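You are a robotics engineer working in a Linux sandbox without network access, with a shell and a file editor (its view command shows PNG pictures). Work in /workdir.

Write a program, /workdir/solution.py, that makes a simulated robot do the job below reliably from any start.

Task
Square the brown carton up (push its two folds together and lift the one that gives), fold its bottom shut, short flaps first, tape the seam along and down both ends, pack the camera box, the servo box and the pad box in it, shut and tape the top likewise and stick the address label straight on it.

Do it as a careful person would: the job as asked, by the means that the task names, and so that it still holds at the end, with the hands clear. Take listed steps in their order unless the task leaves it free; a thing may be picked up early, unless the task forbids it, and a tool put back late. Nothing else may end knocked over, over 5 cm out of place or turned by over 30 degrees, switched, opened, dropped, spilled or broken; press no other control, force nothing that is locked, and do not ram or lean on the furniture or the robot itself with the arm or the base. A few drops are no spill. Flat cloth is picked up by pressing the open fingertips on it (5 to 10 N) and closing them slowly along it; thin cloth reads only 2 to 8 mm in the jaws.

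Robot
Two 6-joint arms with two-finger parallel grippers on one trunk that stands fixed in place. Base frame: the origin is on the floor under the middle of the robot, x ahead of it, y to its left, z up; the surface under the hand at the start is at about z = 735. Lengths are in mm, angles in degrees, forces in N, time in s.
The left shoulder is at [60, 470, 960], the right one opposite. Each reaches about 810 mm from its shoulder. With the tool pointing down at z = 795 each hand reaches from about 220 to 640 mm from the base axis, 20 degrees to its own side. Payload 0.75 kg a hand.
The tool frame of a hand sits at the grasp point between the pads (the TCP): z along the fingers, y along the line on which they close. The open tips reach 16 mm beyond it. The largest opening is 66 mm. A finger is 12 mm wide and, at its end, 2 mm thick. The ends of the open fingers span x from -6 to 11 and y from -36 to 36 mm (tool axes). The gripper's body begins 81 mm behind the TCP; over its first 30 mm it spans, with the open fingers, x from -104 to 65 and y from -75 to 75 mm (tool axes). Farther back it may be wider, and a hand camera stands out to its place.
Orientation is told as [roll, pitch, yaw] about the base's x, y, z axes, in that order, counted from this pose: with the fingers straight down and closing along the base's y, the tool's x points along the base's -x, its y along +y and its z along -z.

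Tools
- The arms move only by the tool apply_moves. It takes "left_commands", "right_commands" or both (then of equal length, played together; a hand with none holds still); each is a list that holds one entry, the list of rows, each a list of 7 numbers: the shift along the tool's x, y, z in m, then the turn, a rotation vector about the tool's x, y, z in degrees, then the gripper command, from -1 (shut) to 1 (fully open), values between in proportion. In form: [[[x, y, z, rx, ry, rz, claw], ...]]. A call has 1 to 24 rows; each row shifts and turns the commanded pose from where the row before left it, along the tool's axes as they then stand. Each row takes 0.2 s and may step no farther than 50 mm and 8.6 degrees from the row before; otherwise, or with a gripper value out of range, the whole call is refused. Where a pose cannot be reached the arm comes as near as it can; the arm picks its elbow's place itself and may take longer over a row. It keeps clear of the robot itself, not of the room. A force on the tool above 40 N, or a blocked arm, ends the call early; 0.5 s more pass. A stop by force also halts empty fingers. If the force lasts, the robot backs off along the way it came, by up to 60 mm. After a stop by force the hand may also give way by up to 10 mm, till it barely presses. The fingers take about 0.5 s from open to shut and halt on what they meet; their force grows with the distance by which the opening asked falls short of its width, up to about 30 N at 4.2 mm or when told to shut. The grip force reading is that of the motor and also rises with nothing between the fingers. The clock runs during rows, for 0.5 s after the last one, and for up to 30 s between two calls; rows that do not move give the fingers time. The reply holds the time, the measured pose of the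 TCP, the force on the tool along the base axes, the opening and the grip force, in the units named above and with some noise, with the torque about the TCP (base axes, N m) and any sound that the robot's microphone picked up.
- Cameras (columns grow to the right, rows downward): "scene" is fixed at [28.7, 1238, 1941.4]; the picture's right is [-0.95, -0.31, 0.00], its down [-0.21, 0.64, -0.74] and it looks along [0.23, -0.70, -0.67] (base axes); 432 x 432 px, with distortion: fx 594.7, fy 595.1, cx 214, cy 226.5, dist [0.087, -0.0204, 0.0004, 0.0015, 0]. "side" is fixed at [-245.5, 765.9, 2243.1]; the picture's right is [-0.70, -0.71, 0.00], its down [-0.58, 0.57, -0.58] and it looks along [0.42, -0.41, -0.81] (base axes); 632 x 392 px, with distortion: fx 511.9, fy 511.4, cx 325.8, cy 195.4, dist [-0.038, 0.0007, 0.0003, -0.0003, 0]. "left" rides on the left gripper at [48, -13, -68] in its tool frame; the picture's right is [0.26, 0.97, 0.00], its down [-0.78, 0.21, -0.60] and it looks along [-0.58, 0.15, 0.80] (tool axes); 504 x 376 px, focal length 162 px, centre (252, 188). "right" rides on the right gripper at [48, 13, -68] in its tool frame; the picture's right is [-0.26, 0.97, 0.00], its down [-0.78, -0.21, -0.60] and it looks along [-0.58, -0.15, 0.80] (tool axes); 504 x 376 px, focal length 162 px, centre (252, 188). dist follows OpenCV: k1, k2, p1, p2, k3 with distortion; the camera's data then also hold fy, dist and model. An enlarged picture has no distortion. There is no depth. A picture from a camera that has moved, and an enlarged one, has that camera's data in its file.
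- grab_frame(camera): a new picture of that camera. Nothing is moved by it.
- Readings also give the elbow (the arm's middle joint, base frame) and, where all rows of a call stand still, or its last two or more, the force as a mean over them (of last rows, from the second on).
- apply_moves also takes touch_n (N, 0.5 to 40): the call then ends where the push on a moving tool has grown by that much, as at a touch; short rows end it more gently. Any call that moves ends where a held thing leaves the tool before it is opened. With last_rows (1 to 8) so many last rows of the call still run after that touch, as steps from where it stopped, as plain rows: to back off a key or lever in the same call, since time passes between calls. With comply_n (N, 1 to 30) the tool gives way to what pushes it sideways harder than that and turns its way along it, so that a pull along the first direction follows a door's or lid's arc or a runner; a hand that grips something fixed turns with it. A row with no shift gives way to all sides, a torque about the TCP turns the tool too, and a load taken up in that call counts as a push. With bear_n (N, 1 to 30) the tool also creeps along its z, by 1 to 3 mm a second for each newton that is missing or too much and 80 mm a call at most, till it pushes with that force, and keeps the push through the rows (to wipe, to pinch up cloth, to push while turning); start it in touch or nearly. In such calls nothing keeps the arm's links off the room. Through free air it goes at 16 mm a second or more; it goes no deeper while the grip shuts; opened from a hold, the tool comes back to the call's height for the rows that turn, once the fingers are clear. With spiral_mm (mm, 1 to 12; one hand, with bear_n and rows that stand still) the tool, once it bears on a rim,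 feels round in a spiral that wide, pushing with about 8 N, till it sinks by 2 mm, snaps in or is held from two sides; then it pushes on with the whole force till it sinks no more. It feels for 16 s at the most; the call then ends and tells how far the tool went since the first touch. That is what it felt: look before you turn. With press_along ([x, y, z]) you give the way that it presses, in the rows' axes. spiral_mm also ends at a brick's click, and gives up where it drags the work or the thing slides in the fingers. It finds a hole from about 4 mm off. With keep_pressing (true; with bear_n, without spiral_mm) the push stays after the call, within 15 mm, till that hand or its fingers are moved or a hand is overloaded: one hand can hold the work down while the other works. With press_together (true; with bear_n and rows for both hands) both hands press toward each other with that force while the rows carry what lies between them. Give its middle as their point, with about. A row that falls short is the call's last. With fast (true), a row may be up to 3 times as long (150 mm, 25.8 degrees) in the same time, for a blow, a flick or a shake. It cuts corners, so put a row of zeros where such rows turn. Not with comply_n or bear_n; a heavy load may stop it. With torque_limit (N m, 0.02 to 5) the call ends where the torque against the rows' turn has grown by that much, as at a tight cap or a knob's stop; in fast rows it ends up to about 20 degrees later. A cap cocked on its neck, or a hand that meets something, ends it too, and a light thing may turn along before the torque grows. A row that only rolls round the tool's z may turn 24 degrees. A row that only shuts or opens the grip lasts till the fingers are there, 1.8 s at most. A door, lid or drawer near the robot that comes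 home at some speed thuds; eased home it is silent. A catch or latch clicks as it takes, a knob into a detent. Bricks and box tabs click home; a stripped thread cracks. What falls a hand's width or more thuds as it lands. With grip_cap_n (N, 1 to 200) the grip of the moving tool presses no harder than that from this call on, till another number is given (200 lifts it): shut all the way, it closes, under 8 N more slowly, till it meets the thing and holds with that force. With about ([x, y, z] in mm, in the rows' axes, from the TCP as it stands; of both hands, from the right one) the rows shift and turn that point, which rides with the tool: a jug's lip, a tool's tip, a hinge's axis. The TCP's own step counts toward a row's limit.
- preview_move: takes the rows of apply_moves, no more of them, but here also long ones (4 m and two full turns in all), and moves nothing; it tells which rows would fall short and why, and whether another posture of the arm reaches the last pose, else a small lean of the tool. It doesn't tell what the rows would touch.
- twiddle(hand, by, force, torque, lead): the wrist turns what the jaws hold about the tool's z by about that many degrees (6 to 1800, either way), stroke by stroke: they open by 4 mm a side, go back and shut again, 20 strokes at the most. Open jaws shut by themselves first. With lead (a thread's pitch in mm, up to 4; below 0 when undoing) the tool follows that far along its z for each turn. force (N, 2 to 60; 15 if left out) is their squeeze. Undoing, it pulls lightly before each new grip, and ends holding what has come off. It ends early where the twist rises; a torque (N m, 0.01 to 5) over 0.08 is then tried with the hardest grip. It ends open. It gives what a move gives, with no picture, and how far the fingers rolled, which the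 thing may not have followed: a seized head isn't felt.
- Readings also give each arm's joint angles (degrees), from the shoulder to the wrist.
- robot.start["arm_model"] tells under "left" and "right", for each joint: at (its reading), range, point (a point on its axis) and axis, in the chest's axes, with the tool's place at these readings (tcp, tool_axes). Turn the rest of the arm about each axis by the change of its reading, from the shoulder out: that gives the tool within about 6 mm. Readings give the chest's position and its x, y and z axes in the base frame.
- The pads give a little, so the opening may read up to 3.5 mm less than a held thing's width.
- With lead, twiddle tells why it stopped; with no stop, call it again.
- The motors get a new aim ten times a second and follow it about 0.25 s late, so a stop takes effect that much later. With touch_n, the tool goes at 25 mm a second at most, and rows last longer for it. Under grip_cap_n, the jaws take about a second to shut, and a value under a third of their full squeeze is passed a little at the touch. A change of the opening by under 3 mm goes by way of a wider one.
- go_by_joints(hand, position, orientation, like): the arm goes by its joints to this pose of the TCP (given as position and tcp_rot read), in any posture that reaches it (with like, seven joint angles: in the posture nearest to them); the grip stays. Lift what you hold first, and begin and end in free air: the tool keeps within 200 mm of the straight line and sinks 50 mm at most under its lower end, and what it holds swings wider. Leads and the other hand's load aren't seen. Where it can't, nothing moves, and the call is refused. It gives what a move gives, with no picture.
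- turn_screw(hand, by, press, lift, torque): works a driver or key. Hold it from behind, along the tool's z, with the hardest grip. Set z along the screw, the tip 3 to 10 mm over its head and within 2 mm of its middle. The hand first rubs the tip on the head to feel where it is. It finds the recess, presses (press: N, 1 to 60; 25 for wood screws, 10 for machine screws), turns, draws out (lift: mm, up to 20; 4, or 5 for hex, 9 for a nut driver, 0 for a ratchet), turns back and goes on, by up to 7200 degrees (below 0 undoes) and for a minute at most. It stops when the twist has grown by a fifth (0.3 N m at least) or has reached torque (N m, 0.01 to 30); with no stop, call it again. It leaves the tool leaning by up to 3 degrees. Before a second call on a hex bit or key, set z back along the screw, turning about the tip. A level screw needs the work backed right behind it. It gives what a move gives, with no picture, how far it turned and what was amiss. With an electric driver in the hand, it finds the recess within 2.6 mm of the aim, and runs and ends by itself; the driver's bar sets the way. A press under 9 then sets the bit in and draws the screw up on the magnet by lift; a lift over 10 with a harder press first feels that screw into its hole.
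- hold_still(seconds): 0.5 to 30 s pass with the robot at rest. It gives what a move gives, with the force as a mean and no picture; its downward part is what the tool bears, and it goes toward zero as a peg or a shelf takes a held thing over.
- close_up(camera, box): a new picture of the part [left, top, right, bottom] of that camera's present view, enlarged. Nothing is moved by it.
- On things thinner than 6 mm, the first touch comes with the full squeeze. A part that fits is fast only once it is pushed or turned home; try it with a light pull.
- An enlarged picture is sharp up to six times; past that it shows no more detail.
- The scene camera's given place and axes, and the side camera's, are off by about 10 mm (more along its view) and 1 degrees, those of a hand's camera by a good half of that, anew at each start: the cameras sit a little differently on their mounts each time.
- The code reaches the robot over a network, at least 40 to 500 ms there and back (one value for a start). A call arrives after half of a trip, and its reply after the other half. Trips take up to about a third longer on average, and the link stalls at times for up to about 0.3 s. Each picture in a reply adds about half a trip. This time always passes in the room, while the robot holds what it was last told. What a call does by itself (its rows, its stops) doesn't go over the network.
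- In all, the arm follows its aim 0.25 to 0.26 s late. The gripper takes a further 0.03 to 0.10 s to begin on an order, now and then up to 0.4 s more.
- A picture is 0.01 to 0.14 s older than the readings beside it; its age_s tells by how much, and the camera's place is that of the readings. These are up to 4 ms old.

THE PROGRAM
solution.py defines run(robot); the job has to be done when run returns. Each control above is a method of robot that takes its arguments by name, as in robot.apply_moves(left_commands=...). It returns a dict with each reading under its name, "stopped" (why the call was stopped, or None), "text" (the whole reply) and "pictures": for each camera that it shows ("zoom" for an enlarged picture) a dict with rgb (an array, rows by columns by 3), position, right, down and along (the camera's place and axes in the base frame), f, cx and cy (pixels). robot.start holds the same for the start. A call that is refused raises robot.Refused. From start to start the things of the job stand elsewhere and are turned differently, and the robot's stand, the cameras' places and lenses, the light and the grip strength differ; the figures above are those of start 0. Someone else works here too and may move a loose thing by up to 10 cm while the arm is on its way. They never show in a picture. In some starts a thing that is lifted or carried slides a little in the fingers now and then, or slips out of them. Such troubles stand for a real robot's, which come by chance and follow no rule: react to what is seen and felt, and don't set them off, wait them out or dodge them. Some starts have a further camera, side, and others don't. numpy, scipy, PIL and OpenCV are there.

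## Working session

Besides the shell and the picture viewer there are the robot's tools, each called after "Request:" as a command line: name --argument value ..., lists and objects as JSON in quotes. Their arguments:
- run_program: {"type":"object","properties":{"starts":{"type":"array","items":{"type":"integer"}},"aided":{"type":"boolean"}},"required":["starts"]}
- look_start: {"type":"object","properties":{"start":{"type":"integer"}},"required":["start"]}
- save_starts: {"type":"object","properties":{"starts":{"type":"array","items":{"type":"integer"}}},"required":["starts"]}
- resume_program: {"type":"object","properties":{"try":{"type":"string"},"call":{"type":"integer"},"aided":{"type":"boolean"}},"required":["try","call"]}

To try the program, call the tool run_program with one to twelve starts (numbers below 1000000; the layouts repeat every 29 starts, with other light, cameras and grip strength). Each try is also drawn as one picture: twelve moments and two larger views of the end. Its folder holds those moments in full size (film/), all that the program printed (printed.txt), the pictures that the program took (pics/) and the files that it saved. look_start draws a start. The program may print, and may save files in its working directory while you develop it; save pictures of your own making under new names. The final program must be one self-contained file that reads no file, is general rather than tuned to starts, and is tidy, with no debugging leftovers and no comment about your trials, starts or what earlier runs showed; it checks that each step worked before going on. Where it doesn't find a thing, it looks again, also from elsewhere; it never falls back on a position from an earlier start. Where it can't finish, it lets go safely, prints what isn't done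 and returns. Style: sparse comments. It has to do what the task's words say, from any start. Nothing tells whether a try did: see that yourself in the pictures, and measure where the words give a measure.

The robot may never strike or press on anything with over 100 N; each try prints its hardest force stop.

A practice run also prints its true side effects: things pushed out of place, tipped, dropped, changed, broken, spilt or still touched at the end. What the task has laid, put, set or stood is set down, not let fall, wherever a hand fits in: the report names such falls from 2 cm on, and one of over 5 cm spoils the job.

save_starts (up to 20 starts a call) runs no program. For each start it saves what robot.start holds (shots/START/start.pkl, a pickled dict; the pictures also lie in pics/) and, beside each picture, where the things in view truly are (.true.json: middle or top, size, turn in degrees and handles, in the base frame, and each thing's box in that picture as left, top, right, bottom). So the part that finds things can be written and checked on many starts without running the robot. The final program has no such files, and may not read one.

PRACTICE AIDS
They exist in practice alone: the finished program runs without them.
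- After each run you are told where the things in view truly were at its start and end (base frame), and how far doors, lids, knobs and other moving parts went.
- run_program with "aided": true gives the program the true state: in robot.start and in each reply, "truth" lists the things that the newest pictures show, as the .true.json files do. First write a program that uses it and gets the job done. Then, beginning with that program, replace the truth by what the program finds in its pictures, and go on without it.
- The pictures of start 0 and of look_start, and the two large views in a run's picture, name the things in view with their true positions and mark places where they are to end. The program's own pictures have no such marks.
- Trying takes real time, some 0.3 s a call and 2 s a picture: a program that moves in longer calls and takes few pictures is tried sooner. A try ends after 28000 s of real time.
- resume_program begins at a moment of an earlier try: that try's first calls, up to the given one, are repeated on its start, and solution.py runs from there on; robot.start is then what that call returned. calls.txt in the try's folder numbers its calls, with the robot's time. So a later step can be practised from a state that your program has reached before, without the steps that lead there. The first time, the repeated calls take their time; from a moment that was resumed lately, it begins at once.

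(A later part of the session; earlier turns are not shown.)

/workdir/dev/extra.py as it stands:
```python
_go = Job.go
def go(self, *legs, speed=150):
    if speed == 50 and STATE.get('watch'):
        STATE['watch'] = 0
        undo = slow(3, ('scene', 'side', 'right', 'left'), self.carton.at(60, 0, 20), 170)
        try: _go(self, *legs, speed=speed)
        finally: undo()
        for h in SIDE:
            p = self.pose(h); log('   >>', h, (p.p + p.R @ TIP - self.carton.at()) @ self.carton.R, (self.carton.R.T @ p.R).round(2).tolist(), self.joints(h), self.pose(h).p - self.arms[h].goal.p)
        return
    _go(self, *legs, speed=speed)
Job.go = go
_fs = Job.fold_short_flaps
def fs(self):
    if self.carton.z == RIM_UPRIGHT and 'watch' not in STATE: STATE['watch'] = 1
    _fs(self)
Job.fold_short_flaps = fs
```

View /tmp/m.png

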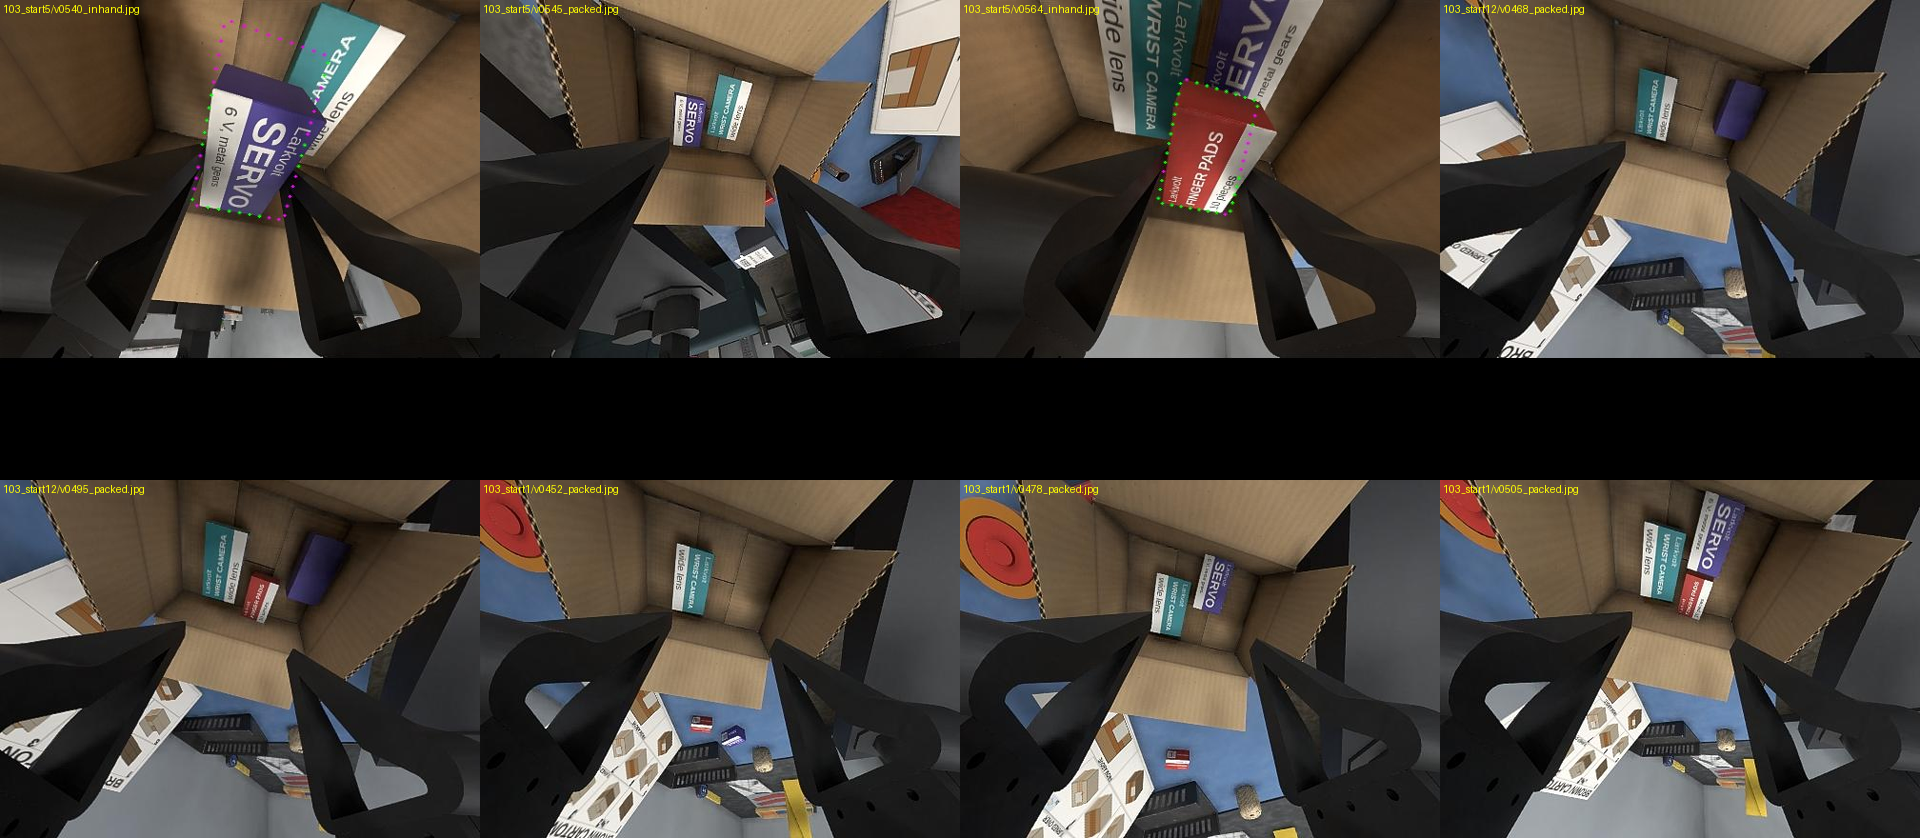

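```bash
cd /workdir; ls dev dev/src; wc -l dev/src/*; cat dev/b.sh; cat dev/hook.py
```

```text
dev:
L
an1.py
an2.py
an3.py
an4.py
an5.py
an6.py
an7.py
b.sh
bot.py
ck.py
draw.py
dry.py
dry2.py
e1.py
e2.py
e3.py
e4.py
e5.py
extra.py
eye.py
feas.py
fitk.py
fitk2.py
gmap.py
gun1.py
hook.py
inh.py
inh2.py
inh3.py
inh4.py
inh5.py
job.py
jt.py
kin.py
lay.py
lg.sh
lib0.py
maps.py
mk.sh
mont.py
ortho.py
src
src_bak_1300
src_bak_1405
sub.py
t1.py
vis0.py
wrap.py

dev/src:
a_geometry.py
b_vision.py
c_motion.py
d_poses.py
e_plan.py
f_job.py
g_run.py
  237 dev/src/a_geometry.py
  365 dev/src/b_vision.py
  210 dev/src/c_motion.py
  294 dev/src/d_poses.py
  108 dev/src/e_plan.py
  806 dev/src/f_job.py
   10 dev/src/g_run.py
 2030 total
#!/bin/bash
# b.sh LAST RETRY [run-folder-prefix step]   (dev build)   |   b.sh final
cd /workdir
if [ "$1" = final ]; then cat dev/src/[a-g]_*.py > solution.py; python3 -m py_compile solution.py && echo built final; exit; fi
R=None
if [ -n "$3" ]; then F=$(ls /workdir/runs/$3*/ck_$(printf %02d $4).pkl | head -1); R="'$F'"; python3 -c "import pickle;print('resume at call',pickle.load(open('$F','rb'))['_n'])"; fi
cat dev/src/[a-f]_*.py dev/hook.py > solution.py
echo "LAST, RETRY, RESUME = $1, $2, $R" >> solution.py
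python3 -m py_compile solution.py && echo built $R
if [ -f dev/extra.py ]; then cat dev/extra.py >> solution.py; fi


# ---- development wrapper ----
import pickle, traceback, time, json
from PIL import Image
np.set_printoptions(precision=1, suppress=True, linewidth=220)
def log(*a):
    with open('log.txt', 'a') as f: print(*a, file=f)
def short(v):
    if isinstance(v, Frame): return '(%.0f %.0f %.1f)' % v[:3]
    if isinstance(v, np.ndarray): return str(v)
    return str(v)
STATE = dict(n=0, pics=0, T={})
_call = Body.call
def call(self, control, **kw):
    t = time.time()
    try: r = _call(self, control, **kw)
    except Trouble as e: log('   REFUSED', control, str(e)[:200]); raise
    STATE['n'] += 1
    for th in r.get('truth') or []: STATE['T'][th['name'].replace('brown carton ', '')] = dict(th, n=STATE['n'])
    if control in ('apply_moves', 'go_by_joints'):
        hands = [kw['hand']] if 'hand' in kw else [h for h in SIDE if h + '_commands' in kw]
        heard = re.findall(r'heard: (.*)', r['text']); s = ''
        for h in hands:
            p, g = self.pose(h), self.arms[h].goal
            s += ' %s %s e%s r%.1f F%s o%.1f' % (h[0], g.p.round().astype(int), p.p - g.p, norm(turn_between(p.R, g.R)), np.round(r[h + '_force']).astype(int), self.opening(h))
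        log('  .', STATE['n'], '%.0fs' % r['time_s'], control[0], s, ('HEARD ' + ','.join(heard)) if heard else '', ('STOP ' + r['stopped'][:150]) if r['stopped'] else '', ('REACH ' + ' '.join(l for l in r['text'].split('\n') if 'reach' in l)[:160]) if 'reach' in r['text'] else '')
    return r
Body.call = call
def truth(name):
    T = STATE['T']; t = T.get({'carton': 'brown carton', 'tape gun': 'red tape gun', 'label': 'address label'}.get(name, name))
    if not t or STATE['n'] - t['n'] > 6: return ''
    out = 'TRUE %s %s tilt %s' % (t['centre'], t['yaw'], t['tilt'])
    if name == 'carton':
        if t['tilt'] > 60 and 'left wall' in T:
            yaw = t['yaw']; sg = -1 if yaw > 45 else 1; f = Frame(*t['centre'][:2], yaw - 180 * (sg < 0)); th = T['left wall']['now']
            out = 'TRUE (%.0f %.0f %.0f) z%.0f' % (*f.at(sg * 76.75 * cos(th), 76.75 * sin(th))[:2], f.yaw, t['centre'][2])
        out += ' ' + ' '.join('%s%s=%.0f' % (k[0], k.split()[1][0].upper(), v['now']) for k, v in sorted(T.items()) if 'now' in v and 'punch' not in k and (abs(v['now']) > 2 and 'flap' in k or k == 'left wall') and STATE['n'] - v['n'] < 7)
    return out
_fit = fit
def fit(views, shape, look, guess, spread, *a):
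    x, support = _fit(views, shape, look, guess, spread, *a)
    STATE.setdefault('fits', []).append((views, shape(x), look, support, x))
    if len(views) < 9: log('     fit', x, (support * 100).astype(int))
    else: log('     fit', x, (support * 100).astype(int), views[0].rig.values)
    return x, support
def picture(tag):
    fits = STATE.pop('fits', [])
    if not fits: return
    views, parts, look, support, x = max([f for f in fits if f[0] is fits[-1][0]], key=lambda f: f[3].sum())
    ims = []
    for v in views[:4]:
        k = 480 / v.size[0]; im = cv2.resize(np.clip(v.rgb, 0, 255).astype('u1'), None, fx=k, fy=k, interpolation=cv2.INTER_AREA)
        v.place(np.zeros(6)); i, uv, n, z = v.outline(parts); ok = v.match(parts, look, 3)[0]
        for j, p in zip(i, uv): cv2.circle(im, tuple((((p + .5) * k - .5) * 16).astype(int).tolist()), 16, (0, 255, 0) if j in ok else (255, 0, 255), -1, cv2.LINE_AA, 4)
        ims.append(np.pad(im[:480], ((0, max(0, 480 - len(im))), (0, 0), (0, 0))))
    Image.fromarray(np.hstack(ims)).save('v%04d_%s.jpg' % (STATE['n'], tag.replace(' ', '_')), quality=85)
def traced(cls, method, show):
    f = getattr(cls, method)
    def g(self, *a, **k):
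        try: out = f(self, *a, **k)
        except Trouble as e:
            log('   TROUBLE in', method, str(e)[:200]); picture(method + '_failed'); raise
        show(self, out, *a); return out
    setattr(cls, method, g)
traced(Workplace, 'find', lambda s, o, name, *a: (log('   find', name, short(o), truth(name)), picture(name)))
traced(Workplace, 'locate', lambda s, o, *a: (log('   locate', short(o), np.array(s.flaps), truth('carton')), picture('carton')))
traced(Workplace, 'locate_lying', lambda s, o, *a: (log('   lying', short(o), '%.1f' % s.shear, truth('carton')), picture('lying')))
traced(Workplace, 'in_hand', lambda s, o, *a: (log('   in_hand', s.held[a[0]][0], 'sag %.1f' % sag(o), o.p, 'force', s.reply[a[0] + '_gripper_force'], [f[3].round(2).tolist() for f in STATE.get('fits', [])][-12:]), picture('inhand')))
traced(Job, 'label_on', lambda s, o, *a: (log('   label_on', o, truth('label')), picture('label')))
traced(Job, 'calibrate', lambda s, o: (log('   calibrated', short(s.places['carton']), truth('carton')), picture('cal')))
traced(Job, 'survey', lambda s, o: log('   plan', short(s.station), short(s.gun_rest), 'edge', s.bench.edge))
for _n in ('plan_flat', 'plan_box'):
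    def _w(f, n):
        def g(*a):
            o = f(*a); log('   ' + n, a[1] if n == 'plan_box' else '', short(o)); return o
        return g
    globals()[_n] = _w(globals()[_n], _n)
_sc = strip_contrast
def strip_contrast(view, *a):
    o = _sc(view, *a); STATE.setdefault('sc', []).append(int(o * 1000)); return o
traced(Job, 'is_taped', lambda s, o: log('   is_taped', o, np.reshape(STATE.pop('sc', [0] * 5), (5, -1)).tolist()))
traced(Job, 'is_bottom_up', lambda s, o: log('   is_bottom_up', o, np.reshape(STATE.pop('sc', [0] * 5), (5, -1)).tolist()))
traced(Workplace, 'come_to_carton', lambda s, o, *a: (log('   come_to', short(s.carton), STATE['fits'][-1][4] if STATE.get('fits') else '', STATE['fits'][-1][3].round(2).tolist() if STATE.get('fits') else ''), picture('come')))
_ip = Job.is_packed
def is_packed(self, name):
    rim = self.carton; v = self.view(LEFT); floor = vec(*[rim.at(*at, FLOOR + 32 - rim.z) for at in product(range(-100, 101, 5), range(-65, 66, 5))])
    log('   packed shares', name, {k: round(float(KINDS[k].look.colour(v.colours(floor)).mean()), 3) for k in BOXES}); Image.fromarray(v.rgb.astype('u1')).save('v%04d_packed.jpg' % STATE['n'])
    view, self.view = self.view, lambda hand: v
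    try: return _ip(self, name)
    finally: del self.view
Job.is_packed = is_packed
import os
def slow(n, cams=(), point=None, radius=200):
    """split moves into n-row calls, with pictures"""
    send = Body.send
    def g(self, tracks):
        for i in range(0, max(map(len, tracks.values())), n):
            send(self, {h: t[i:i + n] for h, t in tracks.items()})
            ims = []
            for c in cams:
                if c in SIDE: ims.append(self.view(c).rgb)
            if any(c not in SIDE for c in cams): ims += [v.rgb for v in self.look(point if point is not None else self.pose(list(tracks)[-1]).p, radius, ()) if v.camera in cams]
            if ims:
                Image.fromarray(np.hstack([cv2.resize(np.clip(im, 0, 255).astype('u1'), (int(im.shape[1] * 376 / im.shape[0]), 376)) for im in ims])).save('s%04d.jpg' % STATE['n'], quality=85)
                log('      ', truth('carton'))
    Body.send = g
    return lambda: setattr(Body, 'send', send)
def run(robot):
    job = Job(robot); first = 0
    if RESUME:
        ck = pickle.load(open(RESUME, 'rb')); first = ck.pop('_i'); STATE['n'] = ck.pop('_n')
        job.rig.slots, job.rig.spread, job.rig.values = ck.pop('_rig')
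        job.fixed = []
        for d in ck.pop('_fixed'): v = View.__new__(View); vars(v).update(d, rig=job.rig); job.fixed.append(v)
        for h, d in ck.pop('_arms').items(): d['command'] = Pose(*d['command']); vars(job.arms[h]).update(d)
        b = ck.pop('_bench'); job.bench.field, job.bench.edge = b[:2]; job.bench.bulk = {}
        for k, parts in b[2].items():
            job.bench.bulk[k] = []
            for d, R, t in parts: s = Solid.__new__(Solid); vars(s).update(d); job.bench.bulk[k].append((s, R, t))
        un = lambda v: Frame(*v[1:]) if isinstance(v, tuple) and len(v) and isinstance(v[0], str) and v[0] == 'F' else {k: un(x) for k, x in v.items()} if isinstance(v, dict) else v
        vars(job).update(un(ck))
        job.held = {h: (n, Grip(*g) if isinstance(g, tuple) else g) for h, (n, g) in job.held.items()}
    steps = job.steps()
    for i, (name, step, *args) in list(enumerate(steps))[first:LAST + 1]:
        log('===== %d %s, call %d, %.0fs, cpu %.0f' % (i, name, STATE['n'], job.reply['time_s'], time.process_time()))
        def logged(*a):
            try: return step(*a)
            except Trouble as e: log('   TROUBLE', str(e)[:200], [f'{f.name}:{f.lineno}' for f in traceback.extract_tb(e.__traceback__)][1:4]); picture('trouble'); raise
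        try: job.attempt(logged, *args) if RETRY else logged(*args)
        except Trouble: log('===== FAILED', name); return
        except Exception: log('===== CRASH', traceback.format_exc()); return
        picture('end%d' % i)
        pk = lambda v: ('F', *map(float, v)) if isinstance(v, Frame) else {k: pk(x) for k, x in v.items()} if isinstance(v, dict) else v
        ck = pk({k: v for k, v in vars(job).items() if k not in ('robot', 'reply', 'rig', 'fixed', 'arms', 'bench', 'carton_views')})
        ck['held'] = {h: (n, tuple(g) if isinstance(g, Grip) else g) for h, (n, g) in job.held.items()}
        ck.update(_i=i + 1, _n=STATE['n'], _rig=(job.rig.slots, job.rig.spread, job.rig.values), _fixed=[{k: x for k, x in vars(v).items() if k != 'rig'} for v in job.fixed],
                  _arms={h: {k: tuple(x) if k == 'command' else x for k, x in vars(a).items() if k != 'rig'} for h, a in job.arms.items()},
                  _bench=(job.bench.field.astype('f4'), job.bench.edge, {k: [(vars(s), R, t) for s, R, t in p] for k, p in job.bench.bulk.items()}))
        pickle.dump(ck, open('ck_%02d.pkl' % (i + 1), 'wb'))
    log('===== END call %d, %.0fs' % (STATE['n'], job.reply['time_s']))
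```

```bash
cd /workdir; cat dev/src/a_geometry.py dev/src/c_motion.py
```

```text
"""Makes up a carton, packs three boxes in it, tapes it shut and labels it. Units: mm, degrees, N."""
import re
from contextlib import suppress
from itertools import compress, product
from typing import Callable, NamedTuple

import cv2
import numpy as np
from scipy import ndimage
from scipy.spatial.transform import Rotation

LEFT, RIGHT = 'left', 'right'
SIDE = {LEFT: 1, RIGHT: -1}
OTHER = {LEFT: RIGHT, RIGHT: LEFT}
EX, EY, EZ = np.eye(3)
ZERO = np.zeros(3)
TABLE = 735.0
norm = np.linalg.norm


class Trouble(Exception):
    """A step did not go as planned."""


class Refusal(Trouble):
    """The robot turned a call down, and nothing moved."""


# ---------------------------------------------------------------- geometry

def vec(*values):
    return np.array(values, float)


def unit(v):
    return v / norm(v)


def sin(angle):
    return np.sin(np.radians(angle))


def cos(angle):
    return np.cos(np.radians(angle))


def level(heading):
    return vec(cos(heading), sin(heading), 0)


def heading(v):
    return np.degrees(np.arctan2(v[1], v[0]))


def wrap(angle, period=360):
    return (angle + period / 2) % period - period / 2


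def turn(rotation_vector):
    return cv2.Rodrigues(np.radians(rotation_vector))[0]


def turn_between(R0, R1):
    return np.degrees(Rotation.from_matrix(R0.T @ R1).as_rotvec())


def leaning(direction, angle):
    """Straight down, swung toward a level direction."""
    return direction * sin(angle) - EZ * cos(angle)


def aim(z, x):
    y = unit(np.cross(z, x))
    return np.c_[np.cross(y, unit(z)), y, unit(z)]


class Frame(NamedTuple):
    """A level frame with the axes e (along) and w (across, to the left of e)."""
    x: float
    y: float
    yaw: float
    z: float = TABLE

    @property
    def e(self):
        return level(self.yaw)

    @property
    def w(self):
        return level(self.yaw + 90)

    @property
    def R(self):
        return turn(self.yaw * EZ)

    def at(self, along=0, across=0, up=0):
        return vec(self.x, self.y, self.z + up) + along * self.e + across * self.w

    def shifted(self, along, across=0, yaw=0):
        return Frame(*self.at(along, across)[:2], self.yaw + yaw, self.z)

    def toward(self, other, share):
        return Frame(*(vec(*self) + share * (vec(*other) - vec(*self))))

    def near(self, other, mm, degrees):
        return np.hypot(self.x - other.x, self.y - other.y) < mm and abs(wrap(self.yaw - other.yaw, 180)) < degrees


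class Pose(NamedTuple):
    """Where a hand is to be, its opening (None keeps it) and the force that it is to exert."""
    hand: str
    p: np.ndarray
    R: np.ndarray
    jaw: float = None
    push: np.ndarray = ZERO

    def moved(self, shift):
        return self._replace(p=self.p + shift, push=ZERO)

    def opened(self, jaw):
        return self._replace(jaw=jaw)


TIP = vec(2.5, 0, 16)


def fingertip(hand, point, R, normal=ZERO, jaw=0, force=0):
    """The pose whose fingertips touch a surface with this outward normal."""
    stand_off = 5.1 * abs(normal @ R[:, 0]) + 2 * abs(normal @ R[:, 1])
    return Pose(hand, point + stand_off * normal - R @ TIP, R, jaw, -force * normal)


# ---------------------------------------------------------------- kinematics

UPPER_ARM, FOREARM, HAND = vec(59.55, 0, 300), 300.0, 200.0
LOWEST, HIGHEST = vec(-175, -104, 2, -175, -105, -175), vec(175, 70, 178, 175, 126, 175)
FLANGE = np.array([EZ, EY, -EX])
DOWN = np.diag([-1.0, 1.0, -1.0])


def shoulder(hand):
    return vec(60, 470 * SIDE[hand], 960)


def chain(hand, q):
    """The tool's place and axes, and the axis and a pivot of each joint."""
    mirror = -SIDE[hand]
    R1 = turn(mirror * q[0] * EZ)
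    R3 = R1 @ turn((q[1] + q[2] - 90) * EY)
    R4 = R3 @ turn(mirror * q[3] * EX)
    R6 = R4 @ turn(q[4] * EY) @ turn(mirror * q[5] * EX)
    base = shoulder(hand)
    elbow = base + R1 @ turn(q[1] * EY) @ UPPER_ARM
    wrist = elbow + FOREARM * R3[:, 0]
    axes = np.array([mirror * EZ, R1[:, 1], R1[:, 1], mirror * R3[:, 0], R4[:, 1], mirror * R6[:, 0]])
    return wrist + HAND * R6[:, 0], R6 @ FLANGE, axes, np.array([base, base, elbow, wrist, wrist, wrist])


def forward(hand, q):
    return Pose(hand, *chain(hand, q)[:2])


def wrist_reach(pose):
    return pose.p - HAND * pose.R[:, 2] - shoulder(pose.hand)


def postures(pose):
    """Both sets of joint angles that give a pose; out of reach, the arm is stretched toward it."""
    mirror, reach, upper = -SIDE[pose.hand], wrist_reach(pose), norm(UPPER_ARM)
    out, yaw = norm(reach[:2]), heading(reach)
    corner = (upper ** 2 + reach @ reach - FOREARM ** 2) / (2 * upper * norm(reach))
    lean = heading((reach[2], out)) - np.degrees(np.arccos(np.clip(corner, -1, 1)))
    slope = lean + wrap(heading((reach[2] - upper * cos(lean), out - upper * sin(lean))) - lean)
    lift = lean - heading(UPPER_ARM[::-2])
    M = (turn(yaw * EZ) @ turn((slope - 90) * EY)).T @ pose.R @ FLANGE.T
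    twist, bend, roll = heading((-M[2, 0], M[1, 0])), np.degrees(np.arccos(np.clip(M[0, 0], -1, 1))), heading(M[0, :0:-1])
    return [vec(mirror * yaw, lift, slope - lift, mirror * wrap(twist + flip), sign * bend, mirror * wrap(roll + flip))
            for flip, sign in ((0, 1), (180, -1))]


def inverse(pose, near):
    options = postures(pose)
    for q in options:
        q[3:] = near[3:] + wrap(q[3:] - near[3:])
    return min(options, key=lambda q: np.abs(q - near).sum())


def headroom(q):
    return min((q - LOWEST).min(), (HIGHEST - q).min())


def easiest_posture(path):
    """How far a path of poses keeps from joint limits and singularities, and the posture to begin it in."""
    steps = [path[0]]
    for a, b in zip(path, path[1:]):
        swing = turn_between(a.R, b.R)
        count = int(max(norm(b.p - a.p) / 60, norm(swing) / 15)) + 1
        steps += [Pose(a.hand, a.p + t * (b.p - a.p), a.R @ turn(t * swing)) for t in np.arange(1, count + 1) / count]
    rated = []
    for first in postures(path[0]):
        q, ease = first, 40
        for pose in steps:
            q = inverse(pose, q)
            ease = min(ease, headroom(q), abs(q[4]) - 5, (600 - norm(wrist_reach(pose))) / 2)
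        rated.append((ease, first))
    return max(rated, key=lambda r: r[0])


def easiest(options, legs):
    """The first option that leaves the arms enough freedom, or else the most; legs gives its poses for one or both."""
    return max(options, key=lambda option: min(18, *(easiest_posture(path)[0] for path in zip(*legs(option)))))


def within_reach(pose, axis=None, limit=588):
    """Leans the hand about its fingertips, if need be about a given axis, till the arm reaches it."""
    tip = pose.p + pose.R @ TIP
    for _ in range(45):
        reach = wrist_reach(pose)
        if norm(reach) < limit:
            break
        about = np.cross(pose.R[:, 2], reach)
        R = turn(unit(about) if axis is None else np.sign(about @ axis) * axis) @ pose.R
        pose = pose._replace(p=tip - R @ TIP, R=R)
    return pose


def torques(axes, pivots, point, force):
    return (axes * np.cross(point - pivots, force)).sum(1) / 1000


def levers(hand, q):
    """The joint torques of a unit weight each at the elbow, the wrist and the gripper."""
    p, R, axes, pivots = chain(hand, q)
    masses = (pivots[2], 2), (pivots[3], 3), (p - R @ vec(10, 0, 100), 6)
    return sum(torques(axes, pivots, point, -EZ) * (np.arange(6) < joints) for point, joints in masses)


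# ---------------------------------------------------------------- motion

GIVE = vec(.35, .28, .12, .8, .3, 4)  # degrees per N m
DETOURS = (12, 0), (25, 0), (12, 25), (25, 25), (25, 50), (40, 50)


def claw(opening):
    return float(np.clip(opening / 33 - 1, -1, 1))


def between(q0, q1, step):
    count = int(np.abs(q1 - q0).max() / step) + 1
    return [q0 + t * (q1 - q0) for t in np.arange(1, count + 1) / count]


class Arm:
    """Turns true joint angles into commands that allow for the joints' offsets, sag and friction."""

    def __init__(self, hand, rig):
        self.hand, self.rig = hand, rig
        self.jaw, self.weight, self.contact = 66, 0, TIP
        self.way = np.zeros(6)

    def restart(self, q, command):
        self.q, self.command, self.trim, self.push = q, command, np.zeros(6), ZERO

    @property
    def goal(self):
        return forward(self.hand, self.q)._replace(jaw=self.jaw, push=self.push)

    def solve(self, pose, near):
        q = inverse(pose, near)
        if headroom(q) < 0 or norm(forward(self.hand, q).p - pose.p) > 2:
            raise Trouble(f'the {self.hand} hand cannot reach {pose.p.round()}')
        return q

    def corrected(self):
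        p, R, axes, pivots = chain(self.hand, self.q)
        own, load = levers(self.hand, self.q), torques(axes, pivots, p + 60 * R[:, 0], -self.weight * EZ)
        sag = own * vec(0, 1.05, .5, 5, 3, 0) + vec(.04, .2, .1, 0, -.08, .1) + GIVE * load
        friction = vec(.22, .4 + .75 * abs(own[1]) + .13 * abs(load[1]), .5, .22, .32, .3)
        lead = GIVE * torques(axes, pivots, p + R @ self.contact, self.push)
        q = self.q - self.rig[self.hand][6:] - sag + friction * self.way + self.trim + lead
        return np.clip(q, LOWEST + .3, HIGHEST - .3)

    def row(self, q, jaw, push):
        self.way = np.clip(self.way + (q - self.q) / .15, -1, 1)
        self.trim *= np.exp(-np.abs(q - self.q) / 10)
        self.q, self.jaw, self.push = q, jaw, push
        was, to = self.command, forward(self.hand, self.corrected())
        shift, swing = was.R.T @ (to.p - was.p), turn_between(was.R, to.R)
        shift, swing = shift / max(1, norm(shift) / 49.5), swing / max(1, norm(swing) / 8.55)
        self.command = Pose(self.hand, was.p + was.R @ shift, was.R @ turn(swing))
        return [*(shift / 1000).tolist(), *swing.tolist(), claw(jaw)]


class Body:
    """The robot's arms and cameras."""

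    def __init__(self, robot):
        self.robot, self.reply, self.heard = robot, robot.start, []
        pictures = robot.start['pictures']
        self.rig = Rig(dict.fromkeys([*SIDE, *pictures]))
        self.fixed = [View(self.rig, camera, pictures[camera]) for camera in pictures if camera not in SIDE]
        self.arms = {hand: Arm(hand, self.rig) for hand in SIDE}
        self.restart()

    def call(self, control, **arguments):
        try:
            reply = getattr(self.robot, control)(**arguments)
        except self.robot.Refused as refusal:
            raise Refusal(str(refusal))
        self.reply = {**self.reply, **reply}
        for sounds in re.findall(r'heard: (.*)', reply['text']):
            self.heard += re.findall(r'\w+', sounds)
        return reply

    def reading(self, hand):
        R = Rotation.from_euler('xyz', self.reply[hand + '_tcp_rot'], degrees=True).as_matrix() @ DOWN
        return Pose(hand, vec(*self.reply[hand + '_position']), R)

    def read_joints(self, hand):
        return inverse(self.reading(hand), np.delete(vec(*self.reply[hand + '_joint angles']), 2))

    def joints(self, hand):
        return self.read_joints(hand) + self.rig[hand][6:]

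    def pose(self, hand):
        return forward(hand, self.joints(hand))

    def opening(self, hand):
        return self.reply[hand + '_opening']

    def restart(self):
        for hand, arm in self.arms.items():
            arm.restart(self.joints(hand), self.reading(hand))

    def check(self, hands):
        if self.reply['stopped']:
            self.restart()
            raise Trouble(self.reply['stopped'])
        for hand in hands:
            if norm(self.pose(hand).p - self.arms[hand].goal.p) > 35:
                raise Trouble(f'the {hand} hand is held back')

    def send(self, tracks):
        for i in range(0, max(map(len, tracks.values())), 24):
            self.call('apply_moves', **{hand + '_commands': [[self.arms[hand].row(*step) for step in track[i:i + 24]]]
                                        for hand, track in tracks.items()})
            self.check(tracks)

    def go(self, *legs, speed=150):
        """Moves in straight lines; a leg is one pose, or a list of one for each hand."""
        legs = [[leg] if isinstance(leg, Pose) else leg for leg in legs]
        now = {pose.hand: self.arms[pose.hand].goal for leg in legs for pose in leg}
        joints, tracks = {hand: self.arms[hand].q for hand in now}, {hand: [] for hand in now}
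        for leg in legs:
            to = {**now, **{pose.hand: pose.opened(now[pose.hand].jaw) if pose.jaw is None else pose for pose in leg}}
            swing = {hand: turn_between(now[hand].R, to[hand].R) for hand in now}
            count = 1 + int(max(max(norm(to[hand].p - was.p) / (.2 * speed), norm(swing[hand]) / min(7, speed / 12),
                                    norm(to[hand].push - was.push) / 4) for hand, was in now.items()))
            for t in np.arange(1, count + 1) / count:
                poses = [Pose(hand, was.p + t * (to[hand].p - was.p), was.R @ turn(t * swing[hand])) for hand, was in now.items()]
                solved = {pose.hand: self.arms[pose.hand].solve(pose, joints[pose.hand]) for pose in poses}
                rows = 1 + int(max(np.abs(solved[hand] - joints[hand]).max() for hand in now) / 10)
                for (hand, was), k in product(now.items(), np.arange(1, rows + 1) / rows):
                    push = was.push + t * (to[hand].push - was.push)
                    tracks[hand].append((joints[hand] + k * (solved[hand] - joints[hand]), to[hand].jaw, push))
                joints = solved
            now = to
        self.send(tracks)

    def swing(self, hand, *stops):
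        """Moves by the joints through postures, smoothly enough for a load."""
        track = [self.arms[hand].q]
        for q in stops:
            poses = [forward(hand, track[-1] + t * (q - track[-1])) for t in np.linspace(0, 1, 9)]
            rows = 8 * max(max(norm(a.p - b.p) / 40, norm(turn_between(a.R, b.R)) / 7.5) for a, b in zip(poses, poses[1:]))
            track += between(track[-1], q, min(10, np.abs(q - track[-1]).max() / (rows + 1) + .01))
        self.send({hand: [(q, self.arms[hand].jaw, ZERO) for q in track[1:]]})

    def jump(self, hand, q):
        arm = self.arms[hand]
        was = dict(vars(arm))
        arm.way = np.sign(q - self.joints(hand))
        arm.restart(q, None)
        like = arm.corrected()
        arm.command = forward(hand, like)
        angles = Rotation.from_matrix(arm.command.R @ DOWN).as_euler('xyz', degrees=True)
        try:
            self.call('go_by_joints', hand=hand, position=arm.command.p.tolist(), orientation=angles.tolist(),
                      like=np.insert(like, 2, 0).tolist())
        except Refusal:
            vars(arm).update(was)
            return False
        self.check([hand])
        return True

    def travel(self, hand, goal, gap):
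        """Moves the empty hand to a posture, by a detour where the direct way passes too near to things."""
        arm, other = self.arms[hand], self.arms[OTHER[hand]].goal
        start, other_hand = arm.q, placed(GRIPPER, other.R, other.p)

        def room(joints):
            points = np.vstack([hand_points(forward(hand, q).opened(arm.jaw)) for q in joints])
            return min(gap(points).min(), distance(other_hand, points).min() - 15, points[:, 2].min() - TABLE)

        routes = [[goal]] + [[q - vec(out, lift, 0, 0, 0, 0) for q in (start, goal)] + [goal] for lift, out in DETOURS]
        wanted, rated = min(30, .8 * room([start, goal]) - 2), []
        for route in routes:
            rated.append((room([q for a, b in zip([start] + route, route) for q in between(a, b, 4)]), route))
            if rated[-1][0] >= wanted:
                break
        for stop in max(rated, key=lambda r: r[0])[1]:
            there = np.abs(stop - arm.q).max() < .5
            for stride in 100, 360, 40:
                there = there or all(self.jump(hand, q) for q in between(arm.q, stop, stride))
            if not there:
                self.swing(hand, stop)

    def trim(self, *hands):
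        """Lets the next moves make up for what the free hands now lack of their goals."""
        for hand in hands:
            self.arms[hand].trim += .9 * (self.arms[hand].q - self.joints(hand))

    def jaws(self, hand, opening):
        arm = self.arms[hand]
        self.send({hand: [(arm.q, opening, arm.push)] * 4})
        return self.opening(hand)

    def wait(self, seconds):
        self.call('hold_still', seconds=seconds)

    def view(self, hand):
        picture = self.call('grab_frame', camera=hand)['pictures'][hand]
        return View(self.rig, hand, picture, self.read_joints(hand))

    def look(self, point, radius, hands=SIDE):
        """Views from the hands, and of the place from each fixed camera that has it in its picture."""
        views = [self.view(hand) for hand in hands]
        for wide in self.fixed:
            wide.place(np.zeros(6))
            pixel, depth = wide.project(point)
            low, high = (np.clip(pixel + k * radius * wide.focal / depth, 0, wide.size) for k in (-1, 1))
            if (high - low).min() > 30:
                zoom = self.call('close_up', camera=wide.camera, box=[int(v) for v in (*low, *high)])
                views.append(View(self.rig, wide.camera, zoom['pictures']['zoom']))
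        return views
```

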